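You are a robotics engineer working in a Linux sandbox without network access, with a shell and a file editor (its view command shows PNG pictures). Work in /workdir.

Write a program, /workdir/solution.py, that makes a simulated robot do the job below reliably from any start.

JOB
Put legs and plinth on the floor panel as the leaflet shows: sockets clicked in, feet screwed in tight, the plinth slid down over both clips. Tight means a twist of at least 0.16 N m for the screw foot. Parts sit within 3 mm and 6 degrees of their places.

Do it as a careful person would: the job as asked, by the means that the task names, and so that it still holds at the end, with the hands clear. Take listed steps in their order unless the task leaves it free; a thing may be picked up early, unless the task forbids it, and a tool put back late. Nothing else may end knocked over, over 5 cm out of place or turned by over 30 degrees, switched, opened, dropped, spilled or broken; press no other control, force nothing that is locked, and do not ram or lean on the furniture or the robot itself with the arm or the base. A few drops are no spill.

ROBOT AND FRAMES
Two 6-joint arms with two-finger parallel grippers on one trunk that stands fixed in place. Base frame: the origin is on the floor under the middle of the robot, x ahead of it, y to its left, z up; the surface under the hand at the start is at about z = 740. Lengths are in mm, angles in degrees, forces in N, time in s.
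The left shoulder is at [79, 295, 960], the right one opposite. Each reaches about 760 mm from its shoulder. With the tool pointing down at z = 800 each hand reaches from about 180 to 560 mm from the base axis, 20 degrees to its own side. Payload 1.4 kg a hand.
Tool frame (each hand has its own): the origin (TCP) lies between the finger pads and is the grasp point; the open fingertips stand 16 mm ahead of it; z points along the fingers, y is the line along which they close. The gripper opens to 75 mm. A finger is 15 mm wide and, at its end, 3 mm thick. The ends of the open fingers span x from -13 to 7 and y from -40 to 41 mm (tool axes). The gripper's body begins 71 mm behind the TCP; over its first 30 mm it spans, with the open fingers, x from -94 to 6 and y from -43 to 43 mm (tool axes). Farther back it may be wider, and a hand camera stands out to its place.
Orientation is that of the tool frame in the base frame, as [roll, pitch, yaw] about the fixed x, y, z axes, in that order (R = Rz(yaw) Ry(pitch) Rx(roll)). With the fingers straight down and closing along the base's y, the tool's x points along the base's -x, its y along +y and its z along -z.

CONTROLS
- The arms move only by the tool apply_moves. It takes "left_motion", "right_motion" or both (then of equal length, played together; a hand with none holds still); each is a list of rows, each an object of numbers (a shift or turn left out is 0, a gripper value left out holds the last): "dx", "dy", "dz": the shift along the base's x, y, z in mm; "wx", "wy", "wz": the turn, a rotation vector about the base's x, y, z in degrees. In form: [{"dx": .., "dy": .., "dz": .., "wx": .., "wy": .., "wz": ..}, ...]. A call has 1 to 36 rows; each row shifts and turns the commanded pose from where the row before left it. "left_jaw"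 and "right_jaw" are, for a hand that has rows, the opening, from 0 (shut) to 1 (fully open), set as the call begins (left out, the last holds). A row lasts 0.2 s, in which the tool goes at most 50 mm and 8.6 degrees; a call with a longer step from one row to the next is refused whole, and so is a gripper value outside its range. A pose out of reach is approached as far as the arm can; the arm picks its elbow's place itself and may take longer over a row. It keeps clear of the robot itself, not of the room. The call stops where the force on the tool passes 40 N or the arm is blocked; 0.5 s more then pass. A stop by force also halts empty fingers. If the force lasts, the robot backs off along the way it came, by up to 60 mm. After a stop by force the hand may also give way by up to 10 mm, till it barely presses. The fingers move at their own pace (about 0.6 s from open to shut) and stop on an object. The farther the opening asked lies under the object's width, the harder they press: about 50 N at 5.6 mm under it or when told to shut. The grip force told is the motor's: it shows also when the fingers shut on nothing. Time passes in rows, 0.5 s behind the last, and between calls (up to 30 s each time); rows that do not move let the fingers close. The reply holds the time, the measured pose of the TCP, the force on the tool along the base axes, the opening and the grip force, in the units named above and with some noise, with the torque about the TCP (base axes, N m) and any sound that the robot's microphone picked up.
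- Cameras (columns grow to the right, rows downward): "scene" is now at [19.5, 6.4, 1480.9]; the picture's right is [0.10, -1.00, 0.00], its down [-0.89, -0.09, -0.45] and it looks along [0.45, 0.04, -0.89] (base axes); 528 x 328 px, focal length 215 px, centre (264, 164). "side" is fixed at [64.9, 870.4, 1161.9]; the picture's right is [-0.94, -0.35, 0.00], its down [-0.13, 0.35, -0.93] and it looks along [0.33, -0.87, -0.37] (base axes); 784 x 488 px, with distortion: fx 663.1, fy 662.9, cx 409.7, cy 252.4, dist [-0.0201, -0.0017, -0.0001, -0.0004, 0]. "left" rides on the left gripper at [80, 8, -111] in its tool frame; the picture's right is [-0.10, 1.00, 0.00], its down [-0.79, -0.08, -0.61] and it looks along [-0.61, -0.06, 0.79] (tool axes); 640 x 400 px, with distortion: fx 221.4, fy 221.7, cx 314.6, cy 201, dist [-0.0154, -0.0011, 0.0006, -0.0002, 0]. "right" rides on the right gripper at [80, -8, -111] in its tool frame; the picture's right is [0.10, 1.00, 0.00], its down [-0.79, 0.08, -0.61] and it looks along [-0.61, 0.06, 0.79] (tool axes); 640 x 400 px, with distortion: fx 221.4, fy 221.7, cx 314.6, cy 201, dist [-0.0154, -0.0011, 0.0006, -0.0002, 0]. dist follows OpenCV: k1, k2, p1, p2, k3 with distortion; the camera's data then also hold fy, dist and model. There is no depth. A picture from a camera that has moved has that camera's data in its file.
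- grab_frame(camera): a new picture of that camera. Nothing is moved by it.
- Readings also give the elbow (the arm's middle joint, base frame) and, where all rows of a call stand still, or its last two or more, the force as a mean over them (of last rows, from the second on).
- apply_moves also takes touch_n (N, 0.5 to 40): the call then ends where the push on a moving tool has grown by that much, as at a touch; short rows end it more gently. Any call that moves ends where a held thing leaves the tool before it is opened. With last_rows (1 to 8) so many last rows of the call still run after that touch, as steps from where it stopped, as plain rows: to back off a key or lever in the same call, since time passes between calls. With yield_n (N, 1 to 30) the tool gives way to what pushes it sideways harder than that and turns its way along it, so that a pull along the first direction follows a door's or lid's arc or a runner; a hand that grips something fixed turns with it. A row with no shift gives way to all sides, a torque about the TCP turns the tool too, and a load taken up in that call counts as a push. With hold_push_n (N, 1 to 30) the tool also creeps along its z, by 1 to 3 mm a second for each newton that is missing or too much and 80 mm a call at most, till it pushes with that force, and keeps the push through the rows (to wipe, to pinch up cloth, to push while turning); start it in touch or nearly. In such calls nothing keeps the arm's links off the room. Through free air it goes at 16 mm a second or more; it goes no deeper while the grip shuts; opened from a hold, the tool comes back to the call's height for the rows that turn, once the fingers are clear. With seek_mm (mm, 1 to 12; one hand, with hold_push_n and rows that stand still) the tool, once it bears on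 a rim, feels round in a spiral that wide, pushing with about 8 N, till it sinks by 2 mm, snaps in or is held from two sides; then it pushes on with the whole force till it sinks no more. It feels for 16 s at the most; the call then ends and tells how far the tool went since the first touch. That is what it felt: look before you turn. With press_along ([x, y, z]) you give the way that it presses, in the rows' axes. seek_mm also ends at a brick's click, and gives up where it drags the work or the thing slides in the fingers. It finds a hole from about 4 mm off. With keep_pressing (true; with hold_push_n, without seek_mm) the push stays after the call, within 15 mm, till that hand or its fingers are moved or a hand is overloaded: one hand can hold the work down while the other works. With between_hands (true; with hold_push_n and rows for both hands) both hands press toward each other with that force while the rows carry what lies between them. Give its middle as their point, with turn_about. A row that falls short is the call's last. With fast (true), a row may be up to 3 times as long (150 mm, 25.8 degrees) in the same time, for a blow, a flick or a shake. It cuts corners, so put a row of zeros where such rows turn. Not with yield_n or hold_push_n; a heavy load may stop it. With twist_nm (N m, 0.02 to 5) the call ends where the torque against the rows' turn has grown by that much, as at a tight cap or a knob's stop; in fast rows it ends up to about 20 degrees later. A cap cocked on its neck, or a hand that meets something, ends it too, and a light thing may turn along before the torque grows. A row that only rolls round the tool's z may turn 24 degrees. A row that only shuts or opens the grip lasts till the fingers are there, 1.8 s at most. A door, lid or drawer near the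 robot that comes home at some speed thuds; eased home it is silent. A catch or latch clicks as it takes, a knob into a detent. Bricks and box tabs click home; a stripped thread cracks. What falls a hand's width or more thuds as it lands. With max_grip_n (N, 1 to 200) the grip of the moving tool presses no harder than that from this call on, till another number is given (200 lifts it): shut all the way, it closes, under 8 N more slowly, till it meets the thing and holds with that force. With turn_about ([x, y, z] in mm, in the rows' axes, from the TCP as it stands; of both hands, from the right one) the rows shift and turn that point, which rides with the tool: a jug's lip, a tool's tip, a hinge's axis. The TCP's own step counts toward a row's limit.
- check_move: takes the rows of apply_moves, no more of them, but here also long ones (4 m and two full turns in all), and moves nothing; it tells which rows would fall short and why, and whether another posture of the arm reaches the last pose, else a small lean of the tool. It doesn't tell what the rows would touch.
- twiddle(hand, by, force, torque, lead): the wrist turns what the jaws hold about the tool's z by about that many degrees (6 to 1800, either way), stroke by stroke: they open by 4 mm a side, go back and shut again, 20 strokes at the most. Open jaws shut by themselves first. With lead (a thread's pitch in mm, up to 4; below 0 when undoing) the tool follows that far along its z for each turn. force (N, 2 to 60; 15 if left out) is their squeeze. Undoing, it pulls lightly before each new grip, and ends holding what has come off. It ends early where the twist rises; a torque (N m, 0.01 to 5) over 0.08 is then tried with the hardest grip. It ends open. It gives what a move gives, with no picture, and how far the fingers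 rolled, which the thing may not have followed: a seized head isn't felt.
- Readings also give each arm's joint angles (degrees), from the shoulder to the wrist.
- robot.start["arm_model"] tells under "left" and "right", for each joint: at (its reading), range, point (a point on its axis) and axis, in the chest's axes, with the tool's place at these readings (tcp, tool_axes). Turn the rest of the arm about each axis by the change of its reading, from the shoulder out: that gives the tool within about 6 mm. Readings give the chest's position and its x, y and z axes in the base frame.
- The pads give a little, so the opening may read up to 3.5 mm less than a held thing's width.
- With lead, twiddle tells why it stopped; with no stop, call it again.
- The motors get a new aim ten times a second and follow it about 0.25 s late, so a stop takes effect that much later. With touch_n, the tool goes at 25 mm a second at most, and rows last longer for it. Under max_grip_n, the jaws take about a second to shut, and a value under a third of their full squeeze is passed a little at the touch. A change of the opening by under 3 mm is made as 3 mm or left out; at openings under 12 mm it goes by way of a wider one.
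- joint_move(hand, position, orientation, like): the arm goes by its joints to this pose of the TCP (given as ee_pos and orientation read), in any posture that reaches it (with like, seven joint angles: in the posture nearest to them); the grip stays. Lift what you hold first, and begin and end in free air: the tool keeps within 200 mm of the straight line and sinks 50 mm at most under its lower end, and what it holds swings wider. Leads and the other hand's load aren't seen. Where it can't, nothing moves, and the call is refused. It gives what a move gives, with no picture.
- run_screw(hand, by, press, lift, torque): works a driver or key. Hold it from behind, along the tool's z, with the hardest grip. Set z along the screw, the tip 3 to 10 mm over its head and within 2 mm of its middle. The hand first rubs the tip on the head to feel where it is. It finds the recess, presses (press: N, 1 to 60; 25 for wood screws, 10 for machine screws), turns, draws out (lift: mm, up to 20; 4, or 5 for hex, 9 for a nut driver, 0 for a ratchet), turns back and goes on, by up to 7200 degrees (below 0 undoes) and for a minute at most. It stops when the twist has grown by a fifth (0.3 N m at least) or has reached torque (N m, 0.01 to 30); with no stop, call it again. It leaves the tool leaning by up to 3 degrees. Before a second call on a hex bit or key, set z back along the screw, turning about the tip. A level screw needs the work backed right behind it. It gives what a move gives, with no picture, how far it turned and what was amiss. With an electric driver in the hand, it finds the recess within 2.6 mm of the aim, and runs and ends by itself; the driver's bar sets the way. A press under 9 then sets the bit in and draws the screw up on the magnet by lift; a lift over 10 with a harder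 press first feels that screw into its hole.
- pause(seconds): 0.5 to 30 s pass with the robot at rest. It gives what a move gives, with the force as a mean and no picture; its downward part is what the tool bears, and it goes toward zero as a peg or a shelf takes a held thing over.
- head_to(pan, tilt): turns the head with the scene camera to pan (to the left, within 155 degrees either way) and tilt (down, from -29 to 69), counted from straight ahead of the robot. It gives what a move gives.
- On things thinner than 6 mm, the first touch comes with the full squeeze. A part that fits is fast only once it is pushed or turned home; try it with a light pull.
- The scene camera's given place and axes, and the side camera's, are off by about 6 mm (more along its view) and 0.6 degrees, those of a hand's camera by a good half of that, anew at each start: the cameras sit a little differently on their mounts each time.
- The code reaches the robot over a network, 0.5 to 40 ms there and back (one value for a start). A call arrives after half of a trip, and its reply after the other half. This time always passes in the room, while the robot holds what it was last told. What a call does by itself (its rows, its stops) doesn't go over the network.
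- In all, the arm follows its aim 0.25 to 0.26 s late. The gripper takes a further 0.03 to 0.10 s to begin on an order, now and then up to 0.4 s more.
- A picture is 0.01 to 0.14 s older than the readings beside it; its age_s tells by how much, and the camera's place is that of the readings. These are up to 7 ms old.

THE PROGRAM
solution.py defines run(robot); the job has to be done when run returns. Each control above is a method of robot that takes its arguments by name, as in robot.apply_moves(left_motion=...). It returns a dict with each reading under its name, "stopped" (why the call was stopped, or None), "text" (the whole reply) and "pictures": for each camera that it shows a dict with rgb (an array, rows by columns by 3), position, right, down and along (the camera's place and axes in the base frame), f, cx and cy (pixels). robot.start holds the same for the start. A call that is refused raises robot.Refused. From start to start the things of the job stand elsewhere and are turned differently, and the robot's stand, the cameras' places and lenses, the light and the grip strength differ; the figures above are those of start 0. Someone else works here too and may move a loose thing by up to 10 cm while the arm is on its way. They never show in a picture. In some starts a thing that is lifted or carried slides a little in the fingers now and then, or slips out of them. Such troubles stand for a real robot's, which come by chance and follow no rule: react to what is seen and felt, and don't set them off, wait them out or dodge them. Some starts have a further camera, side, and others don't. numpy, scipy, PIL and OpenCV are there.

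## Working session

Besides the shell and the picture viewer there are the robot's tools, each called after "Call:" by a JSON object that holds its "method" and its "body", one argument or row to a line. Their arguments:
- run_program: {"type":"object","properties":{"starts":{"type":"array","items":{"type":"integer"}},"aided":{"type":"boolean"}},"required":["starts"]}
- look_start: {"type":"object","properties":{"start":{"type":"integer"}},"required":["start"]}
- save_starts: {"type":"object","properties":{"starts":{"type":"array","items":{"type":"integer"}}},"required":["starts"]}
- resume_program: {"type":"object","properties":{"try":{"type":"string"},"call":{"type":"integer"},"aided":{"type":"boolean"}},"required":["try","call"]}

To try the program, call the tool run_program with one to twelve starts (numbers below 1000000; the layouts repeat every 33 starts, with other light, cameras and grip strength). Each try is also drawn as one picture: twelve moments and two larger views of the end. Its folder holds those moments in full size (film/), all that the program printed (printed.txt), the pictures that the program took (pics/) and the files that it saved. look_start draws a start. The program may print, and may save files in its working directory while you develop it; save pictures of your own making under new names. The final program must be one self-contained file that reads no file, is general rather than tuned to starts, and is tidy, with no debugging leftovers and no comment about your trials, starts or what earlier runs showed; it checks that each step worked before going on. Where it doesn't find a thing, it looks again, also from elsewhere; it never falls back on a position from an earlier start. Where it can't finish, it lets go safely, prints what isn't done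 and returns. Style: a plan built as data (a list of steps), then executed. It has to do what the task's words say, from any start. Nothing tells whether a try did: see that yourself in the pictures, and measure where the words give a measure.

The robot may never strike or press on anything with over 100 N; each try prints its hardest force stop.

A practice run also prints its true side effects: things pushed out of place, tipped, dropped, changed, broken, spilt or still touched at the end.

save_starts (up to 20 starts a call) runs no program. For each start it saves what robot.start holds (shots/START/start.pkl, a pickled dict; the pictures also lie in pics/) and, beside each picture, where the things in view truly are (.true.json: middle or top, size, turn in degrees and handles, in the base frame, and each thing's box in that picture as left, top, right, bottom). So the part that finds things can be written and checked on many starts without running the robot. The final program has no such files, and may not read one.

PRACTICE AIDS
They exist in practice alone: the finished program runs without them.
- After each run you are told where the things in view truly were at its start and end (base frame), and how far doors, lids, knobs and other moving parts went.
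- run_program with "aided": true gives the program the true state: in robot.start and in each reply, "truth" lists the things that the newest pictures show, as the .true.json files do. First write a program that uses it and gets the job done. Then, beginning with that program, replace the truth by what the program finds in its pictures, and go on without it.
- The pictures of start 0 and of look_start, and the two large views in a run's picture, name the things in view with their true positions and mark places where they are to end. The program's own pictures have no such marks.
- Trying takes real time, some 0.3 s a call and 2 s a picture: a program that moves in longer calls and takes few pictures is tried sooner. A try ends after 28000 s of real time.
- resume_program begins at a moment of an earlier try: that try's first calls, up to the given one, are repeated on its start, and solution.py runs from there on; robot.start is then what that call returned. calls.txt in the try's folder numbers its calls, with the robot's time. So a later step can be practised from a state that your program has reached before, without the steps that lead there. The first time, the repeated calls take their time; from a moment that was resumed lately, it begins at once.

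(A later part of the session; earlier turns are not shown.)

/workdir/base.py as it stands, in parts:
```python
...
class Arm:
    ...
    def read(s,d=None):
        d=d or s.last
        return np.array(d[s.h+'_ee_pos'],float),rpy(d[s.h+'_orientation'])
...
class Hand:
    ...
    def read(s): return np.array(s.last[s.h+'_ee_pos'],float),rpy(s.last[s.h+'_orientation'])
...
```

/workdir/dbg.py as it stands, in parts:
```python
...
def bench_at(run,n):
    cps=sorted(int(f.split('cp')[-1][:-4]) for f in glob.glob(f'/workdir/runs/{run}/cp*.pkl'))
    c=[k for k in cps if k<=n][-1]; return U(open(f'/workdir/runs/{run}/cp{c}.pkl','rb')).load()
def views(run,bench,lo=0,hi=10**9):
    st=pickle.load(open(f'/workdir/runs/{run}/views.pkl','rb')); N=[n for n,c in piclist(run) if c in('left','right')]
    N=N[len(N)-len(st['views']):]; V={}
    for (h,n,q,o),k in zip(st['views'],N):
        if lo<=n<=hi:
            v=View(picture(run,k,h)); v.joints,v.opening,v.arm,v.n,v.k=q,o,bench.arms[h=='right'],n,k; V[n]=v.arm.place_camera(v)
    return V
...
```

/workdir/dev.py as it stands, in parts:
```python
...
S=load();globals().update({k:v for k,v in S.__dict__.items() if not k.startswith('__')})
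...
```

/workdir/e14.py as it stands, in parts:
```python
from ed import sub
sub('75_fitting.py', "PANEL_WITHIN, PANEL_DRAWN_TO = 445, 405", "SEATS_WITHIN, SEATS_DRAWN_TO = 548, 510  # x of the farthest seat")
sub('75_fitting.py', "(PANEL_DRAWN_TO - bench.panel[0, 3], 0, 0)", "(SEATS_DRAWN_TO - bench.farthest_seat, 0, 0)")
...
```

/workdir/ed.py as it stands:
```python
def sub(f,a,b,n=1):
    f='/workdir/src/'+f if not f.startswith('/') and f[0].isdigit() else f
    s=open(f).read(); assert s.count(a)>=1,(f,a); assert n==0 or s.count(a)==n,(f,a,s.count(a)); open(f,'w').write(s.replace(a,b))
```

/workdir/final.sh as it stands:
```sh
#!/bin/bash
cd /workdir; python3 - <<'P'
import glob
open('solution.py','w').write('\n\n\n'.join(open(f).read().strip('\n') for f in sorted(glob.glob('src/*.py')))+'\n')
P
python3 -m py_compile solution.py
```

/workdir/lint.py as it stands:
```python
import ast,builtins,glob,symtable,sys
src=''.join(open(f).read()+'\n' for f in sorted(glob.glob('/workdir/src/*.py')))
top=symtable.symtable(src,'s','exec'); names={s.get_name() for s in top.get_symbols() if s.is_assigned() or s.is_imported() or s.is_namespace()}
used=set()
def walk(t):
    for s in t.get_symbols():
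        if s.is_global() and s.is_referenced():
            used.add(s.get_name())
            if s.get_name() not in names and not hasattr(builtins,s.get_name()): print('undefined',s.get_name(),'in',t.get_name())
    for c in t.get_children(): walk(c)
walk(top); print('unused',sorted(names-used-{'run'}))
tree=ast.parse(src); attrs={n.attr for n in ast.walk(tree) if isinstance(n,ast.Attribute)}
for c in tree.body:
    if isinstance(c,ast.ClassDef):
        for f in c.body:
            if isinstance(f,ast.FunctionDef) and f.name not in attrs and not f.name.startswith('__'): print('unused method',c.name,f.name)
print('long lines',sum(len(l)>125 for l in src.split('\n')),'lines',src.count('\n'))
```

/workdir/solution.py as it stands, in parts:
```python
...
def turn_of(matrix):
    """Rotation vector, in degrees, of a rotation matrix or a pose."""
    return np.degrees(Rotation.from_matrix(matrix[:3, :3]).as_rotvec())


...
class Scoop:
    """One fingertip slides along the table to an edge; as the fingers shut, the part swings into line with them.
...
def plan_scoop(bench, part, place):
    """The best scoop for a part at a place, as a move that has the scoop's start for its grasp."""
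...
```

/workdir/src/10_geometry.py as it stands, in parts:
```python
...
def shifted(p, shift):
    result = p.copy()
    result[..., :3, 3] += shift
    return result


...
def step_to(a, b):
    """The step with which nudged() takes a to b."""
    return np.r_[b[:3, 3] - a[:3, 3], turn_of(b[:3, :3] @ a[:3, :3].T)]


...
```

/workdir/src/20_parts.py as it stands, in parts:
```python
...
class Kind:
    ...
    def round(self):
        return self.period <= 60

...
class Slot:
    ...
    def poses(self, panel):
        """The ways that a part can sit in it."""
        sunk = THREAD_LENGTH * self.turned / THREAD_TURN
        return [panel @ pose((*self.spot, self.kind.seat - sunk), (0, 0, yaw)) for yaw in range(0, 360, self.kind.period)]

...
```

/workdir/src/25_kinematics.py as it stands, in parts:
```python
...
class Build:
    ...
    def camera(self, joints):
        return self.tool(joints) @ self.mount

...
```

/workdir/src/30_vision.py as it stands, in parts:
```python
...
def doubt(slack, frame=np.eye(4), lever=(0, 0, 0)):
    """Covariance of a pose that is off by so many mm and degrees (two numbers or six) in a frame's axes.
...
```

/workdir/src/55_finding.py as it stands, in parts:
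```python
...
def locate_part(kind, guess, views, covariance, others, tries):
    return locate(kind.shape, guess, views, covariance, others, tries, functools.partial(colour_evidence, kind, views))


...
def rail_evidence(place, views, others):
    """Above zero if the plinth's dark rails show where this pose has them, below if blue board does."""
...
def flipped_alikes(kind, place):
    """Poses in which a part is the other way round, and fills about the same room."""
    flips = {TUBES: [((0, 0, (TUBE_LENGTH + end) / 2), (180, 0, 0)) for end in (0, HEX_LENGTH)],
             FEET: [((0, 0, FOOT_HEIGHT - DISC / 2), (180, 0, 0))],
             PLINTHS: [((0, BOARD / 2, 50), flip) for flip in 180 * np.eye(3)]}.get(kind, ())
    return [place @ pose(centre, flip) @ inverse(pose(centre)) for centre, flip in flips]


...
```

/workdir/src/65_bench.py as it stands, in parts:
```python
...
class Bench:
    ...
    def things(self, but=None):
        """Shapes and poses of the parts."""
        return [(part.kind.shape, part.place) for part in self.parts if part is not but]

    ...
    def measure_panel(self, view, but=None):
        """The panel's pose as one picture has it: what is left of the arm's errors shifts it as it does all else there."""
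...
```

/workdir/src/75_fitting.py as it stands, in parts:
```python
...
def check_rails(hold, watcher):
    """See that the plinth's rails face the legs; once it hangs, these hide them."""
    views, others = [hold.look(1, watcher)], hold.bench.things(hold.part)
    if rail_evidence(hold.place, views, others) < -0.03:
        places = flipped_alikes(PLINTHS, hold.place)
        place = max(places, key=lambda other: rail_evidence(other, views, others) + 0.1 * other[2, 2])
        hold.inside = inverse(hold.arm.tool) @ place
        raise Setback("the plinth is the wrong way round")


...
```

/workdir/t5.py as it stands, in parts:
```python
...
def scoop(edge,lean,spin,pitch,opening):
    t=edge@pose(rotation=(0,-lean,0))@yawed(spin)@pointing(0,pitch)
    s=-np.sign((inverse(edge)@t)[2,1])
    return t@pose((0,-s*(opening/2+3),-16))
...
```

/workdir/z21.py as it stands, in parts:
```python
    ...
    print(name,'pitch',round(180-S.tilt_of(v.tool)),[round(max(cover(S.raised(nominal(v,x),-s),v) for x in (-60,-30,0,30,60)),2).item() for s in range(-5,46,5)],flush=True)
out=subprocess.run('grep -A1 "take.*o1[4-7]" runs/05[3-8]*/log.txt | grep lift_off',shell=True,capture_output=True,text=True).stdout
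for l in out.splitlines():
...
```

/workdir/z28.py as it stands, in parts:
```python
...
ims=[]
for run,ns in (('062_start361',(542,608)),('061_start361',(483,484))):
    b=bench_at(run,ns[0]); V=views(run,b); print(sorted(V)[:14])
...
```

View /tmp/a.png

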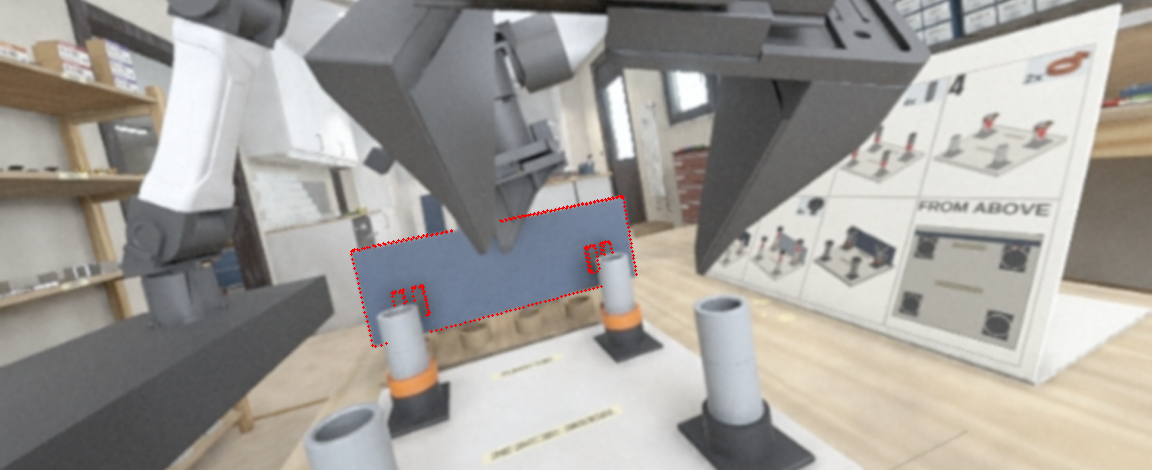

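```bash
cd /workdir; cat > z29.py <<'E'
from dbg import *
import re
def one(run,n):
    b=bench_at(run,n); V=views(run,b,n-1,n); v=V[max(V)]
    part=([p for p in b.loose if p.kind is S.PLINTHS] or [None])[0]
    try: b.measure_panel(v,part)
    except S.Setback: pass
    seat=b.plinth_slot.poses(b.panel)[0]; P=S.shifted(seat,S.UP*50+seat[:3,1]*14); oth=b.things(part)
    f=S.locate_part(S.PLINTHS,P,[v],S.doubt((6,6,6,2,2,2)),oth,40)
    print(run,n,'dist',round(np.linalg.norm(v.camera[:3,3]-P[:3,3])),S.step_to(P,f.place)[:3].round(),round(f.support,2),np.round([S.rail_evidence(p,[v],oth) for p in [f.place,S.flipped_alikes(S.PLINTHS,f.place)[1]]],3),flush=True)
one('062_start361',541); one('062_start361',607)
for f in sorted(glob.glob('runs/05[3-8]*/log.txt')):
    t=open(f).read(); run=f.split('/')[1]
    for m in list(re.finditer(r'hang_plinth.*?\n sight #(\d+)',t,re.S))[:1]:
        try: one(run,int(m[1])-1)
        except Exception as e: print(run,repr(e))
E
timeout 400 python3 z29.py
```

```text
062_start361 541 dist 465 [-2.  3.  5.] 0.68 [-0.09 -0.21]
062_start361 607 dist 465 [-0.  3.  2.] 0.66 [-0.06 -0.21]
053_start21 563 dist 376 [ 1.  7. -4.] 0.49 [ 0.47 -0.2 ]
053_start25 575 dist 411 [-1.  3. -6.] 0.57 [ 0.55 -0.21]
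053_start26 389 dist 414 [-7. -8. -3.] 0.56 [ 0.19 -0.17]
053_start27 530 dist 453 [-0. -2.  1.] 0.64 [ 0.52 -0.19]
053_start28 502 dist 448 [ -6.  -9. -14.] 0.59 [-0.07 -0.17]
053_start29 475 dist 432 [-2.  2. -4.] 0.53 [ 0.39 -0.18]
054_start28 498 dist 349 [2. 4. 2.] 0.51 [ 0.57 -0.21]
055_start22 592 dist 440 [ 5. -2. -1.] 0.46 [ 0.58 -0.2 ]
057_start39 670 dist 428 [-3. -9. -8.] 0.58 [ 0.44 -0.19]
057_start42 547 dist 422 [-1. -8. -6.] 0.61 [ 0.49 -0.21]
057_start54 499 dist 357 [ -5.  -4. -16.] 0.44 [ 0.38 -0.2 ]
057_start64 414 dist 340 [-1.  2.  4.] 0.56 [ 0.07 -0.17]
057_start65 412 dist 379 [ 5. -5. -0.] 0.53 [ 0.57 -0.2 ]
057_start76 555 dist 355 [-5.  2. -1.] 0.6 [ 0.17 -0.18]
057_start77 498 dist 396 [-2. -9. -2.] 0.66 [ 0.35 -0.18]
058_start102 532 dist 442 [ 1. -2. -4.] 0.59 [ 0.46 -0.17]
058_start105 662 dist 404 [ 1. -4. -3.] 0.6 [ 0.39 -0.18]
058_start110 657 dist 344 [-1.  9. -3.] 0.52 [ 0.41 -0.2 ]
058_start112 603 dist 429 [ 4. -2. -6.] 0.65 [ 0.25 -0.21]
058_start115 598 dist 429 [-1. -0.  1.] 0.62 [ 0.41 -0.19]
058_start119 583 dist 346 [ 1.  5. -4.] 0.57 [ 0.44 -0.21]
058_start127 404 dist 454 [-1. -1. -9.] 0.64 [ 0.33 -0.18]
```

```bash
cd /workdir; python3 - <<'E'
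from ed import sub
sub('75_fitting.py','rail_evidence(hold.place, views, others) < -0.03:','rail_evidence(hold.place, views, others) < -0.13:  # bare board gives about -0.2')
E
python3 lint.py; cat > z30.py <<'E'
from dbg import *
import re
for f in sorted(glob.glob('runs/05[78]*/log.txt')):
    t=open(f).read(); run=f.split('/')[1]
    for m in re.finditer(r'== ([^#]*) #(\d+).*\n(?:[^=].*\n)*? *plan_scoop #\d+ (Scoop.*)',t):
        b=bench_at(run,int(m[2])); kind=S.PLINTHS if 'swing 3' in m[3] else S.CLIPS; t0=time.time()
        ms=[S.plan_scoop(b,p,p.place) for p in b.loose if p.kind is kind]
        print(run,m[1],'|',m[3],'|',[x and (round(float(x.cost),1),x.arm.name,x.scoop.swing,x.scoop.edge.round(),S.turn_of(x.scoop.grasp@S.DOWN).round()) for x in ms],round(time.time()-t0,1),flush=True)
E
timeout 300 python3 z30.py; ./final.sh; mkdir -p src_old/v61; cp src/*.py src_old/v61/; cp solution.py src_old/final_v61.py; grep -c "" solution.py; grep -n "open(\|pickle\|log(" solution.py | grep -v "np.log\|math.log"
```

```text
unused []
long lines 0 lines 2725
057_start39 put in clip 1 | Scoop(27.6 right swing -35 edge [-11. -18.   0.] [  0.  -0. 150.]) | [(24.2, 'right', -32, array([ -7., -20.,   0.]), array([ -0.,  -0., -20.])), (27.6, 'right', -35, array([-11., -18.,   0.]), array([  0.,  -0., 150.]))] 0.8
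057_start42 put in clip 1 | Scoop(33.3 right swing -50 edge [20.  7.  0.] [ -0.  -0. -70.]) | [(33.3, 'right', -50, array([20.,  7.,  0.]), array([ -0.,  -0., -70.])), (30.0, 'right', -41, array([18., 10.,  0.]), array([ -0.,  -0., -60.]))] 0.2
057_start42 put in clip 2 | Scoop(33.3 right swing -50 edge [20.  7.  0.] [ -0.  -0. -70.]) | [(33.3, 'right', -50, array([20.,  7.,  0.]), array([ -0.,  -0., -70.]))] 0.0
057_start76 put in clip 1 | Scoop(30.1 right swing -41 edge [-16.  13.   0.] [  -0.   -0. -130.]) | [(24.2, 'right', -32, array([21.,  4.,  0.]), array([ -0.,  -0., -80.])), (30.1, 'right', -41, array([-16.,  13.,   0.]), array([  -0.,   -0., -130.]))] 0.3
057_start76 put in clip 2 | Scoop(30.1 right swing -41 edge [-16.  13.   0.] [  -0.   -0. -130.]) | [(30.1, 'right', -41, array([-16.,  13.,   0.]), array([  -0.,   -0., -130.]))] 0.1
057_start77 push the plinth round | Scoop(31.1 right swing 33 edge [  0  -9 100] [  0. -30.   0.]) | [None] 0.4
057_start77 push the plinth round | Scoop(26.4 right swing 30 edge [  0  -9 100] [  0. -33.   0.]) | [None] 0.0
057_start77 put in the plinth | Scoop(29.5 right swing 30 edge [  0  -9 100] [  0. -33.   0.]) | [(30.7, 'right', 30, array([  0,  -9, 100]), array([  0., -33.,   0.]))] 0.3
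058_start105 put in clip 1 | Scoop(27.5 right swing -35 edge [-11. -18.   0.] [  0.  -0. 150.]) | [(24.4, 'right', -32, array([ -7., -20.,   0.]), array([ -0.,  -0., -20.])), (27.5, 'right', -35, array([-11., -18.,   0.]), array([  0.,  -0., 150.]))] 0.6
058_start110 push the plinth round | Scoop(29.2 right swing 30 edge [  0  -9 100] [  0. -33.   0.]) | [None] 0.2
058_start110 put in the plinth | Scoop(26.5 right swing 30 edge [  0  -9 100] [  0. -33.   0.]) | [(27.5, 'right', 30, array([  0,  -9, 100]), array([  0., -33.,   0.]))] 0.3
058_start119 put in clip 2 | Scoop(34.3 right swing 33 edge [  0  -9 100] [  0. -42.   0.]) | [(35.6, 'right', 33, array([  0,  -9, 100]), array([  0., -42.,   0.]))] 0.2
058_start119 put in the plinth | Scoop(34.3 right swing 33 edge [  0  -9 100] [  0. -42.   0.]) | [(35.6, 'right', 33, array([  0,  -9, 100]), array([  0., -42.,   0.]))] 0.2
2740
```

Call:
{"method": "run_program", "body": {
  "starts": [394,330,335,351,355,339,356]
}}

```text
start 394: the program ran to its end; ended at 1671 s after 804 calls; force stops 0; side effects: none; picture: runs/063_start394/film.png
truly, at the start (base frame, mm): floor panel middle [431.0, 43.0, 749.0], turned 3.0 degrees; leg tube middle [303.0, 235.0, 794.0], turned -113.0 degrees; plinth clip middle [525.0, -160.0, 756.0], turned -86.0 degrees; leg tube middle [379.0, 235.0, 794.0], turned 76.0 degrees; plinth clip middle [528.0, -265.0, 756.0], turned -95.0 degrees; leg tube middle [446.0, 272.0, 795.0], turned -90.0 degrees; leg tube middle [509.0, 238.0, 794.0], turned 63.0 degrees; short plinth middle [410.0, -353.0, 799.0], turned 0.0 degrees; leg socket middle [351.0, 487.0, 763.0], turned 58.0 degrees; leg socket middle [578.0, 459.0, 758.0], turned 154.0 degrees; leg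 socket middle [345.0, 358.0, 768.0], turned -90.0 degrees; leg socket middle [475.0, 358.0, 768.0], turned -90.0 degrees; screw foot middle [318.0, -173.0, 771.0], turned -90.0 degrees; screw foot middle [318.0, -260.0, 771.0], turned -90.0 degrees; screw foot middle [405.0, -173.0, 771.0], turned -90.0 degrees; screw foot middle [405.0, -260.0, 771.0], turned -90.0 degrees
truly, at the end (base frame, mm): floor panel middle [430.0, 43.0, 749.0], turned 3.0 degrees; leg tube middle [322.0, 118.0, 809.0], turned -119.0 degrees; plinth clip middle [531.0, 136.0, 791.0], turned -177.0 degrees; leg tube middle [329.0, -62.0, 810.0], turned 1.0 degrees; plinth clip middle [321.0, 125.0, 791.0], turned -177.0 degrees; leg tube middle [531.0, 128.0, 809.0], turned -118.0 degrees; leg tube middle [538.0, -51.0, 810.0], turned 61.0 degrees; short plinth middle [423.0, 163.0, 808.0], turned -177.0 degrees; leg socket middle [531.0, 128.0, 766.0], turned 3.0 degrees; leg socket middle [539.0, -52.0, 767.0], turned 3.0 degrees; leg socket middle [322.0, 118.0, 766.0], turned -177.0 degrees; leg socket middle [330.0, -62.0, 767.0], turned -177.0 degrees; screw foot middle [531.0, 128.0, 847.0], turned -63.0 degrees; screw foot middle [322.0, 118.0, 847.0], turned -53.0 degrees; screw foot middle [537.0, -50.0, 848.0], turned -85.0 degrees; screw foot middle [329.0, -62.0, 848.0], turned -67.0 degrees
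put in clip 2: clip 2 doesn't sit as it should
All parts are in place.

start 330: the program ran to its end; ended at 1617 s after 775 calls; force stops 1, the hardest at 47 N; side effects: none; picture: runs/063_start330/film.png
truly, at the start (base frame, mm): floor panel middle [418.0, -4.0, 749.0], turned -92.0 degrees; leg tube middle [217.0, 418.0, 794.0], turned -140.0 degrees; plinth clip middle [512.0, -229.0, 756.0], turned 141.0 degrees; leg tube middle [324.0, 222.0, 795.0], turned -90.0 degrees; plinth clip middle [523.0, -325.0, 753.0], turned 41.0 degrees; leg tube middle [396.0, 222.0, 795.0], turned -90.0 degrees; leg tube middle [553.0, 254.0, 785.0], turned 9.0 degrees; short plinth middle [360.0, -403.0, 799.0], turned 0.0 degrees; leg socket middle [346.0, 405.0, 767.0], turned -156.0 degrees; leg socket middle [482.0, 408.0, 767.0], turned -50.0 degrees; leg socket middle [295.0, 308.0, 768.0], turned -90.0 degrees; leg socket middle [404.0, 303.0, 768.0], turned 12.0 degrees; screw foot middle [268.0, -223.0, 771.0], turned -90.0 degrees; screw foot middle [313.0, -313.0, 770.0], turned -83.0 degrees; screw foot middle [355.0, -223.0, 771.0], turned -90.0 degrees; screw foot middle [414.0, -304.0, 770.0], turned -173.0 degrees
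truly, at the end (base frame, mm): floor panel middle [417.0, -3.0, 749.0], turned -93.0 degrees; leg tube middle [323.0, 107.0, 809.0], turned 145.0 degrees; plinth clip middle [499.0, -112.0, 792.0], turned 86.0 degrees; leg tube middle [491.0, -112.0, 810.0], turned -155.0 degrees; plinth clip middle [510.0, 97.0, 791.0], turned 86.0 degrees; leg tube middle [502.0, 98.0, 809.0], turned -94.0 degrees; leg tube middle [312.0, -102.0, 809.0], turned -35.0 degrees; short plinth middle [537.0, -10.0, 808.0], turned 87.0 degrees; leg socket middle [502.0, 98.0, 766.0], turned 87.0 degrees; leg socket middle [323.0, 107.0, 766.0], turned -93.0 degrees; leg socket middle [491.0, -112.0, 767.0], turned 87.0 degrees; leg socket middle [312.0, -103.0, 766.0], turned -93.0 degrees; screw foot middle [312.0, -102.0, 847.0], turned -135.0 degrees; screw foot middle [323.0, 107.0, 847.0], turned -63.0 degrees; screw foot middle [490.0, -111.0, 848.0], turned -89.0 degrees; screw foot middle [502.0, 98.0, 847.0], turned -138.0 degrees
put in clip 1: clip 1 doesn't sit as it should
put in clip 2: clip 2 doesn't sit as it should
put in the plinth: the plinth has slid in the fingers
put in the plinth: the right arm was stopped: stopped in row 1 (right hand): the force on the tool passed its limit at 47 N (the readings are from after the stop); the commanded pose is now the measured one
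All parts are in place.

start 335: the program ran to its end; ended at 1688 s after 819 calls; force stops 0; side effects: none; picture: runs/063_start335/film.png
truly, at the start (base frame, mm): floor panel middle [460.0, 0.0, 749.0], turned -90.0 degrees; leg tube middle [341.0, 255.0, 794.0], turned 9.0 degrees; plinth clip middle [621.0, -221.0, 753.0], turned 166.0 degrees; leg tube middle [399.0, 192.0, 794.0], turned -6.0 degrees; plinth clip middle [612.0, -316.0, 756.0], turned 60.0 degrees; leg tube middle [506.0, 186.0, 794.0], turned -168.0 degrees; leg tube middle [636.0, 213.0, 785.0], turned -127.0 degrees; short plinth middle [460.0, -403.0, 799.0], turned 0.0 degrees; leg socket middle [435.0, 437.0, 763.0], turned -175.0 degrees; leg socket middle [575.0, 392.0, 767.0], turned 148.0 degrees; leg socket middle [424.0, 291.0, 767.0], turned 115.0 degrees; leg socket middle [570.0, 297.0, 767.0], turned 7.0 degrees; screw foot middle [368.0, -223.0, 771.0], turned -90.0 degrees; screw foot middle [368.0, -310.0, 771.0], turned -90.0 degrees; screw foot middle [539.0, -210.0, 770.0], turned -139.0 degrees; screw foot middle [515.0, -302.0, 770.0], turned -45.0 degrees
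truly, at the end (base frame, mm): floor panel middle [403.0, -2.0, 749.0], turned -91.0 degrees; leg tube middle [305.0, 106.0, 809.0], turned -31.0 degrees; plinth clip middle [488.0, -108.0, 791.0], turned 89.0 degrees; leg tube middle [485.0, 102.0, 809.0], turned -32.0 degrees; plinth clip middle [493.0, 102.0, 791.0], turned 89.0 degrees; leg tube middle [481.0, -108.0, 809.0], turned 147.0 degrees; leg tube middle [300.0, -103.0, 810.0], turned -153.0 degrees; short plinth middle [524.0, -4.0, 808.0], turned 88.0 degrees; leg socket middle [301.0, -104.0, 767.0], turned 89.0 degrees; leg socket middle [481.0, -108.0, 766.0], turned 89.0 degrees; leg socket middle [305.0, 105.0, 766.0], turned 89.0 degrees; leg socket middle [485.0, 102.0, 766.0], turned 89.0 degrees; screw foot middle [481.0, -108.0, 847.0], turned -85.0 degrees; screw foot middle [485.0, 102.0, 847.0], turned -83.0 degrees; screw foot middle [300.0, -103.0, 848.0], turned -58.0 degrees; screw foot middle [305.0, 106.0, 847.0], turned 14.0 degrees
put in socket 1: the left arm was stopped: stopped in row 5 (left hand): the held thing left the tool; the commanded pose is now the measured one
All parts are in place.

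start 351: the program ran to its end; ended at 1778 s after 855 calls; force stops 0; side effects: none; picture: runs/063_start351/film.png
truly, at the start (base frame, mm): floor panel middle [334.0, 45.0, 749.0], turned -90.0 degrees; leg tube middle [214.0, 418.0, 794.0], turned 155.0 degrees; plinth clip middle [484.0, -164.0, 756.0], turned -39.0 degrees; leg tube middle [271.0, 320.0, 794.0], turned -22.0 degrees; plinth clip middle [471.0, -248.0, 756.0], turned 165.0 degrees; leg tube middle [348.0, 239.0, 794.0], turned -126.0 degrees; leg tube middle [553.0, 268.0, 785.0], turned 130.0 degrees; short plinth middle [380.0, -463.0, 757.0], turned -15.0 degrees; leg socket middle [341.0, 476.0, 763.0], turned -4.0 degrees; leg socket middle [425.0, 445.0, 768.0], turned -90.0 degrees; leg socket middle [385.0, 329.0, 767.0], turned 81.0 degrees; leg socket middle [517.0, 372.0, 763.0], turned 45.0 degrees; screw foot middle [268.0, -173.0, 771.0], turned -90.0 degrees; screw foot middle [268.0, -260.0, 771.0], turned -90.0 degrees; screw foot middle [387.0, -154.0, 770.0], turned 179.0 degrees; screw foot middle [355.0, -260.0, 771.0], turned -90.0 degrees
truly, at the end (base frame, mm): floor panel middle [334.0, 44.0, 749.0], turned -90.0 degrees; leg tube middle [234.0, 149.0, 809.0], turned 149.0 degrees; plinth clip middle [421.0, -61.0, 791.0], turned 90.0 degrees; leg tube middle [234.0, -61.0, 809.0], turned -152.0 degrees; plinth clip middle [421.0, 149.0, 791.0], turned 89.0 degrees; leg tube middle [414.0, 149.0, 809.0], turned -152.0 degrees; leg tube middle [414.0, -61.0, 809.0], turned 88.0 degrees; short plinth middle [454.0, 45.0, 808.0], turned 90.0 degrees; leg socket middle [234.0, -61.0, 766.0], turned 90.0 degrees; leg socket middle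 [414.0, 149.0, 766.0], turned -90.0 degrees; leg socket middle [234.0, 149.0, 766.0], turned -90.0 degrees; leg socket middle [414.0, -61.0, 766.0], turned -90.0 degrees; screw foot middle [414.0, 149.0, 847.0], turned 0.0 degrees; screw foot middle [234.0, -60.0, 847.0], turned 32.0 degrees; screw foot middle [234.0, 149.0, 847.0], turned -163.0 degrees; screw foot middle [413.0, -61.0, 847.0], turned -66.0 degrees
take the plinth off the panel: the right arm was stopped: stopped in row 8 (right hand): the held thing left the tool; the commanded pose is now the measured one
put in clip 1: the clip wasn't gripped as meant
put in the plinth: the right arm was stopped: stopped in row 7 (right hand): the held thing left the tool; the commanded pose is now the measured one
All parts are in place.

start 355: the program ran to its end; ended at 1718 s after 830 calls; force stops 0; side effects: none; picture: runs/063_start355/film.png
truly, at the start (base frame, mm): floor panel middle [360.0, 50.0, 749.0], turned -90.0 degrees; leg tube middle [230.0, 488.0, 794.0], turned -179.0 degrees; plinth clip middle [513.0, -184.0, 755.0], turned -106.0 degrees; leg tube middle [320.0, 275.0, 795.0], turned -92.0 degrees; plinth clip middle [445.0, -289.0, 756.0], turned -27.0 degrees; leg tube middle [605.0, 366.0, 757.0], turned 79.0 degrees; leg tube middle [552.0, 305.0, 785.0], turned 177.0 degrees; short plinth middle [361.0, -358.0, 799.0], turned 1.0 degrees; leg socket middle [310.0, 496.0, 765.0], turned 94.0 degrees; leg socket middle [488.0, 462.0, 767.0], turned 161.0 degrees; leg socket middle [293.0, 362.0, 768.0], turned -92.0 degrees; leg socket middle [423.0, 358.0, 768.0], turned -92.0 degrees; screw foot middle [295.0, -172.0, 770.0], turned -172.0 degrees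; screw foot middle [268.0, -266.0, 771.0], turned -89.0 degrees; screw foot middle [409.0, -155.0, 770.0], turned 30.0 degrees; screw foot middle [349.0, -300.0, 770.0], turned -162.0 degrees
truly, at the end (base frame, mm): floor panel middle [360.0, 50.0, 749.0], turned -90.0 degrees; leg tube middle [440.0, -56.0, 809.0], turned 28.0 degrees; plinth clip middle [447.0, -56.0, 791.0], turned 90.0 degrees; leg tube middle [440.0, 154.0, 809.0], turned -151.0 degrees; plinth clip middle [448.0, 154.0, 791.0], turned 90.0 degrees; leg tube middle [260.0, -55.0, 809.0], turned 27.0 degrees; leg tube middle [261.0, 155.0, 809.0], turned 150.0 degrees; short plinth middle [480.0, 50.0, 808.0], turned 90.0 degrees; leg socket middle [440.0, -56.0, 766.0], turned -90.0 degrees; leg socket middle [261.0, 155.0, 766.0], turned 90.0 degrees; leg socket middle [441.0, 154.0, 766.0], turned -90.0 degrees; leg socket middle [260.0, -55.0, 766.0], turned -90.0 degrees; screw foot middle [440.0, 154.0, 847.0], turned -91.0 degrees; screw foot middle [261.0, 155.0, 847.0], turned -7.0 degrees; screw foot middle [261.0, -54.0, 848.0], turned 136.0 degrees; screw foot middle [440.0, -55.0, 847.0], turned -144.0 degrees
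put in clip 1: the right arm was stopped: stopped in row 16 (right hand): the arm was blocked; the commanded pose is now the measured one
put in foot 3: the foot wasn't gripped as meant
All parts are in place.

start 339: the program ran to its end; ended at 1776 s after 810 calls; force stops 0; side effects: none; picture: runs/063_start339/film.png
truly, at the start (base frame, mm): floor panel middle [510.0, 50.0, 749.0], turned -90.0 degrees; leg tube middle [394.0, 438.0, 794.0], turned -90.0 degrees; plinth clip middle [760.0, -170.0, 747.0], turned 6.0 degrees; leg tube middle [474.0, 272.0, 795.0], turned -90.0 degrees; plinth clip middle [670.0, -266.0, 753.0], turned -17.0 degrees; leg tube middle [536.0, 184.0, 774.0], turned 180.0 degrees; leg tube middle [674.0, 309.0, 785.0], turned 65.0 degrees; short plinth middle [510.0, -353.0, 799.0], turned 0.0 degrees; leg socket middle [498.0, 448.0, 767.0], turned -176.0 degrees; leg socket middle [606.0, 458.0, 768.0], turned 76.0 degrees; leg socket middle [445.0, 358.0, 768.0], turned -90.0 degrees; leg socket middle [575.0, 358.0, 768.0], turned -90.0 degrees; screw foot middle [412.0, -145.0, 770.0], turned 7.0 degrees; screw foot middle [585.0, -244.0, 770.0], turned -151.0 degrees; screw foot middle [505.0, -173.0, 771.0], turned -90.0 degrees; screw foot middle [497.0, -288.0, 770.0], turned 172.0 degrees
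truly, at the end (base frame, mm): floor panel middle [423.0, 10.0, 749.0], turned -75.0 degrees; leg tube middle [473.0, 132.0, 809.0], turned -135.0 degrees; plinth clip middle [782.0, -162.0, 747.0], turned 5.0 degrees; leg tube middle [527.0, -71.0, 809.0], turned -75.0 degrees; plinth clip middle [481.0, 134.0, 791.0], turned 106.0 degrees; leg tube middle [353.0, -119.0, 810.0], turned 106.0 degrees; leg tube middle [299.0, 82.0, 810.0], turned 45.0 degrees; short plinth middle [526.0, -370.0, 799.0], turned 4.0 degrees; leg socket middle [527.0, -71.0, 766.0], turned 105.0 degrees; leg socket middle [473.0, 132.0, 766.0], turned 105.0 degrees; leg socket middle [353.0, -118.0, 767.0], turned -75.0 degrees; leg socket middle [299.0, 85.0, 767.0], turned 105.0 degrees; screw foot middle [413.0, -170.0, 770.0], turned 12.0 degrees; screw foot middle [593.0, -256.0, 770.0], turned -147.0 degrees; screw foot middle [508.0, -191.0, 771.0], turned -86.0 degrees; screw foot middle [508.0, -305.0, 770.0], turned 176.0 degrees
put in clip 1: clip 1 doesn't sit as it should
put in clip 1: the floor panel isn't where it was
put in clip 2: the right arm was stopped: stopped in row 1 (right hand): the held thing left the tool; the commanded pose is now the measured one
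put in clip 2: no way was found to bring a clip to its place
put in clip 2: no way was found to bring a clip to its place
put in clip 2: no way was found to bring a clip to its place
put in clip 2: no way was found to bring a clip to its place
put in clip 2: no way was found to bring a clip to its place
put in clip 2: no way was found to bring a clip to its place
Not done: clip 2, the plinth, foot 1, foot 2, foot 3, foot 4.

start 356: the program ran to its end; ended at 1346 s after 667 calls; force stops 0; side effects: none; picture: runs/063_start356/film.png
truly, at the start (base frame, mm): floor panel middle [380.0, 89.0, 749.0], turned -92.0 degrees; leg tube middle [216.0, 511.0, 794.0], turned -164.0 degrees; plinth clip middle [450.0, -125.0, 756.0], turned 90.0 degrees; leg tube middle [357.0, 347.0, 794.0], turned 19.0 degrees; plinth clip middle [503.0, -200.0, 756.0], turned 39.0 degrees; leg tube middle [368.0, 431.0, 794.0], turned -170.0 degrees; leg tube middle [549.0, 341.0, 785.0], turned -105.0 degrees; short plinth middle [360.0, -303.0, 799.0], turned 0.0 degrees; leg socket middle [308.0, 549.0, 763.0], turned 124.0 degrees; leg socket middle [425.0, 495.0, 768.0], turned -90.0 degrees; leg socket middle [248.0, 403.0, 767.0], turned -164.0 degrees; leg socket middle [522.0, 441.0, 758.0], turned 0.0 degrees; screw foot middle [268.0, -123.0, 771.0], turned -90.0 degrees; screw foot middle [268.0, -210.0, 771.0], turned -90.0 degrees; screw foot middle [355.0, -123.0, 771.0], turned -90.0 degrees; screw foot middle [375.0, -240.0, 770.0], turned 57.0 degrees
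truly, at the end (base frame, mm): floor panel middle [380.0, 89.0, 749.0], turned -92.0 degrees; leg tube middle [464.0, 191.0, 809.0], turned 86.0 degrees; plinth clip middle [472.0, 191.0, 791.0], turned 88.0 degrees; leg tube middle [455.0, -19.0, 809.0], turned -34.0 degrees; plinth clip middle [463.0, -19.0, 791.0], turned 88.0 degrees; leg tube middle [285.0, 198.0, 809.0], turned 145.0 degrees; leg tube middle [275.0, -13.0, 809.0], turned -152.0 degrees; short plinth middle [500.0, 85.0, 808.0], turned 88.0 degrees; leg socket middle [284.0, 198.0, 766.0], turned 88.0 degrees; leg socket middle [276.0, -12.0, 766.0], turned 88.0 degrees; leg socket middle [464.0, 191.0, 766.0], turned -92.0 degrees; leg socket middle [456.0, -19.0, 766.0], turned -92.0 degrees; screw foot middle [464.0, 191.0, 847.0], turned -52.0 degrees; screw foot middle [275.0, -13.0, 847.0], turned -85.0 degrees; screw foot middle [455.0, -19.0, 847.0], turned -96.0 degrees; screw foot middle [285.0, 198.0, 847.0], turned 114.0 degrees
All parts are in place.
```

```bash
cd /workdir; cmp solution.py src_old/final_v61.py && echo same; ls runs/063_start339/pics | grep png | awk -F_ '$1>470' | sort -n | tr '\n' ' ' | sed 's/.png//g' | cut -c1-1500
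```

```text
same
471_right 473_right 475_right 482_right 487_right 494_right 497_left 499_left 501_left 507_left 516_left 518_left 520_left 523_right 525_right 527_right 529_right 531_right 533_right 535_right 537_right 540_right 543_left 545_left 547_left 549_left 551_left 553_left 556_right 558_right 562_left 570_left 576_left 579_right 595_left 597_left 599_left 602_right 604_right 606_right 608_right 610_right 612_right 614_right 616_right 619_right 622_left 624_left 626_left 628_left 630_left 632_left 634_left 636_left 638_left 642_right 644_right 646_right 648_right 650_right 652_right 654_right 656_right 658_right 661_left 663_left 665_left 667_left 669_left 671_left 674_left 676_left 678_left 681_right 683_right 685_right 687_right 689_right 691_right 693_right 695_right 697_right 700_left 702_left 704_left 706_left 708_left 710_left 713_left 715_left 717_left 720_right 722_right 724_right 726_right 728_right 730_right 732_right 734_right 736_right 739_left 741_left 743_left 745_left 747_left 749_left 752_left 754_left 756_left 759_right 761_right 763_right 765_right 767_right 769_right 771_right 773_right 775_right 778_left 780_left 782_left 784_left 786_left 788_left 791_left 793_left 795_left 798_right 800_right 802_right 804_right 806_right 808_right 810_right 812_right 814_right 817_left 819_left 821_left 823_left 825_left 827_left 830_left 832_left 834_left 837_right 839_right 841_right 843_right 845_right 847_right 849_right 851_right 853_right 856_left 858_left 860_left 862_le
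```

View /workdir/runs/063_start339/film.png

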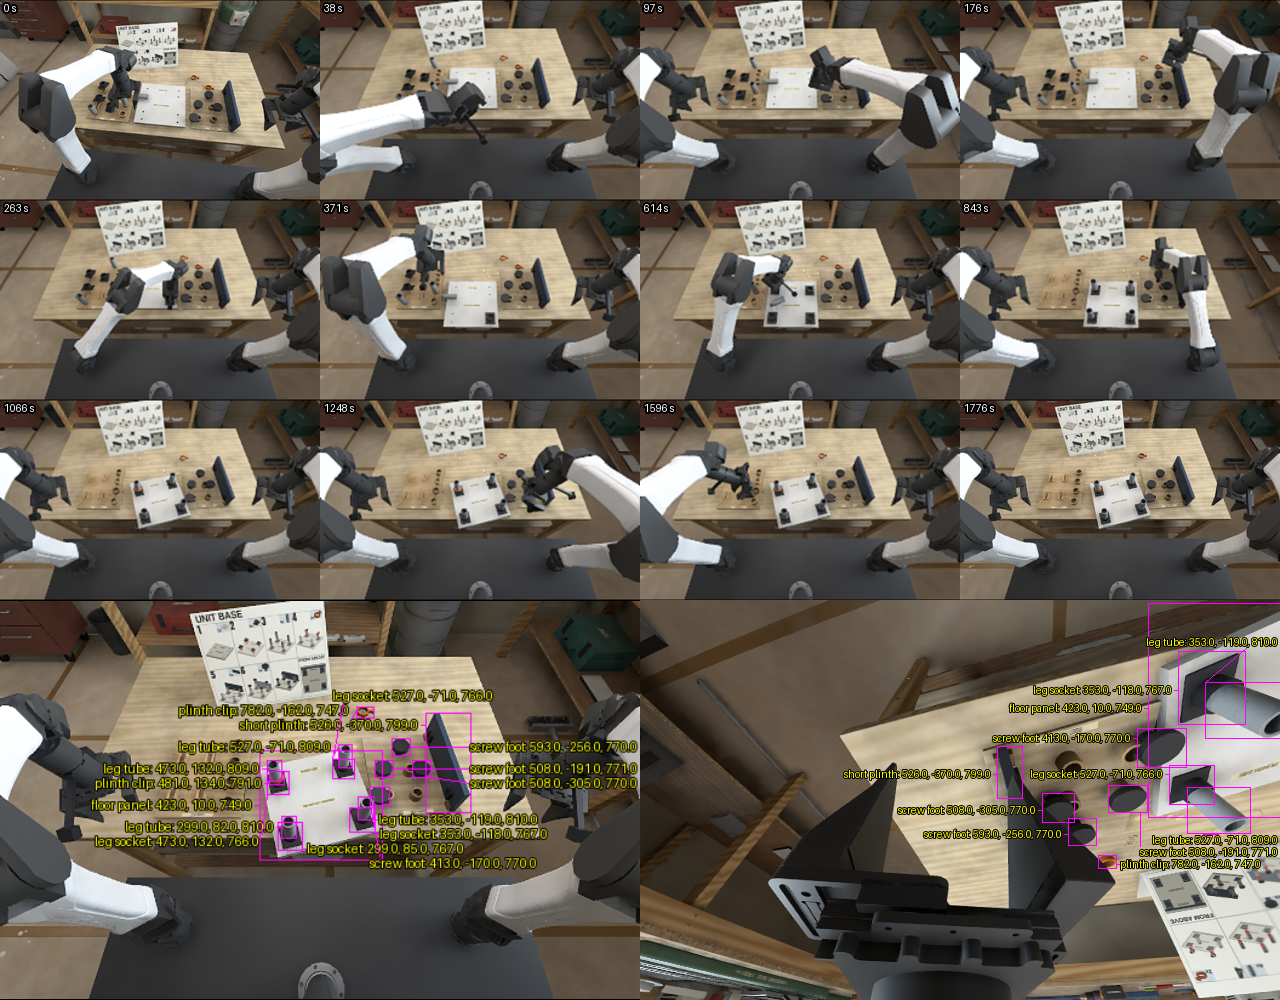

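View /workdir/runs/063_start330/film.png

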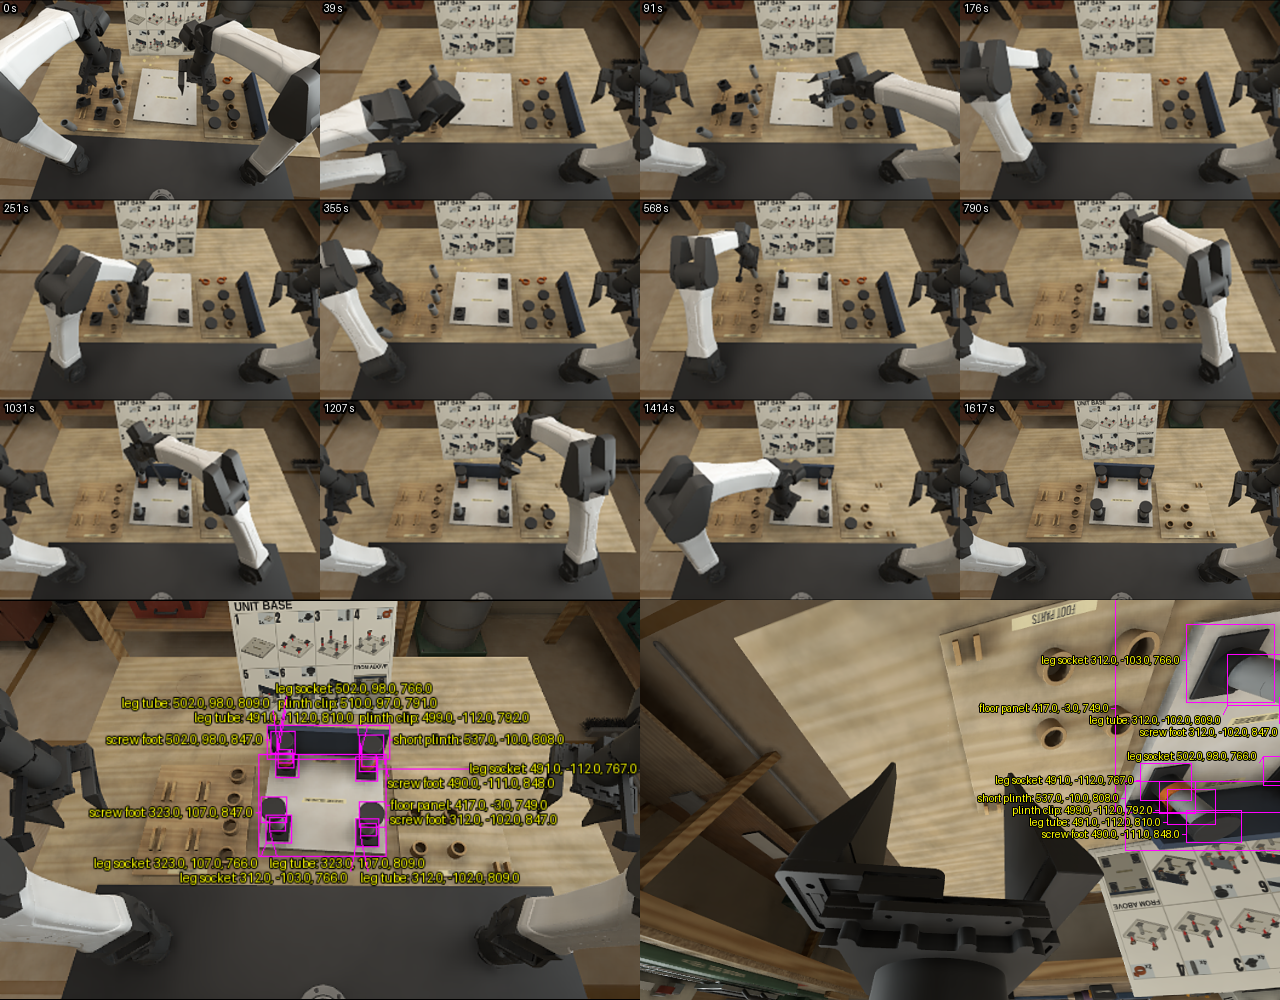

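```bash
cd /workdir; cmp solution.py src_old/final_v61.py && echo same; wc -l solution.py
```

```text
same
2740 solution.py
```

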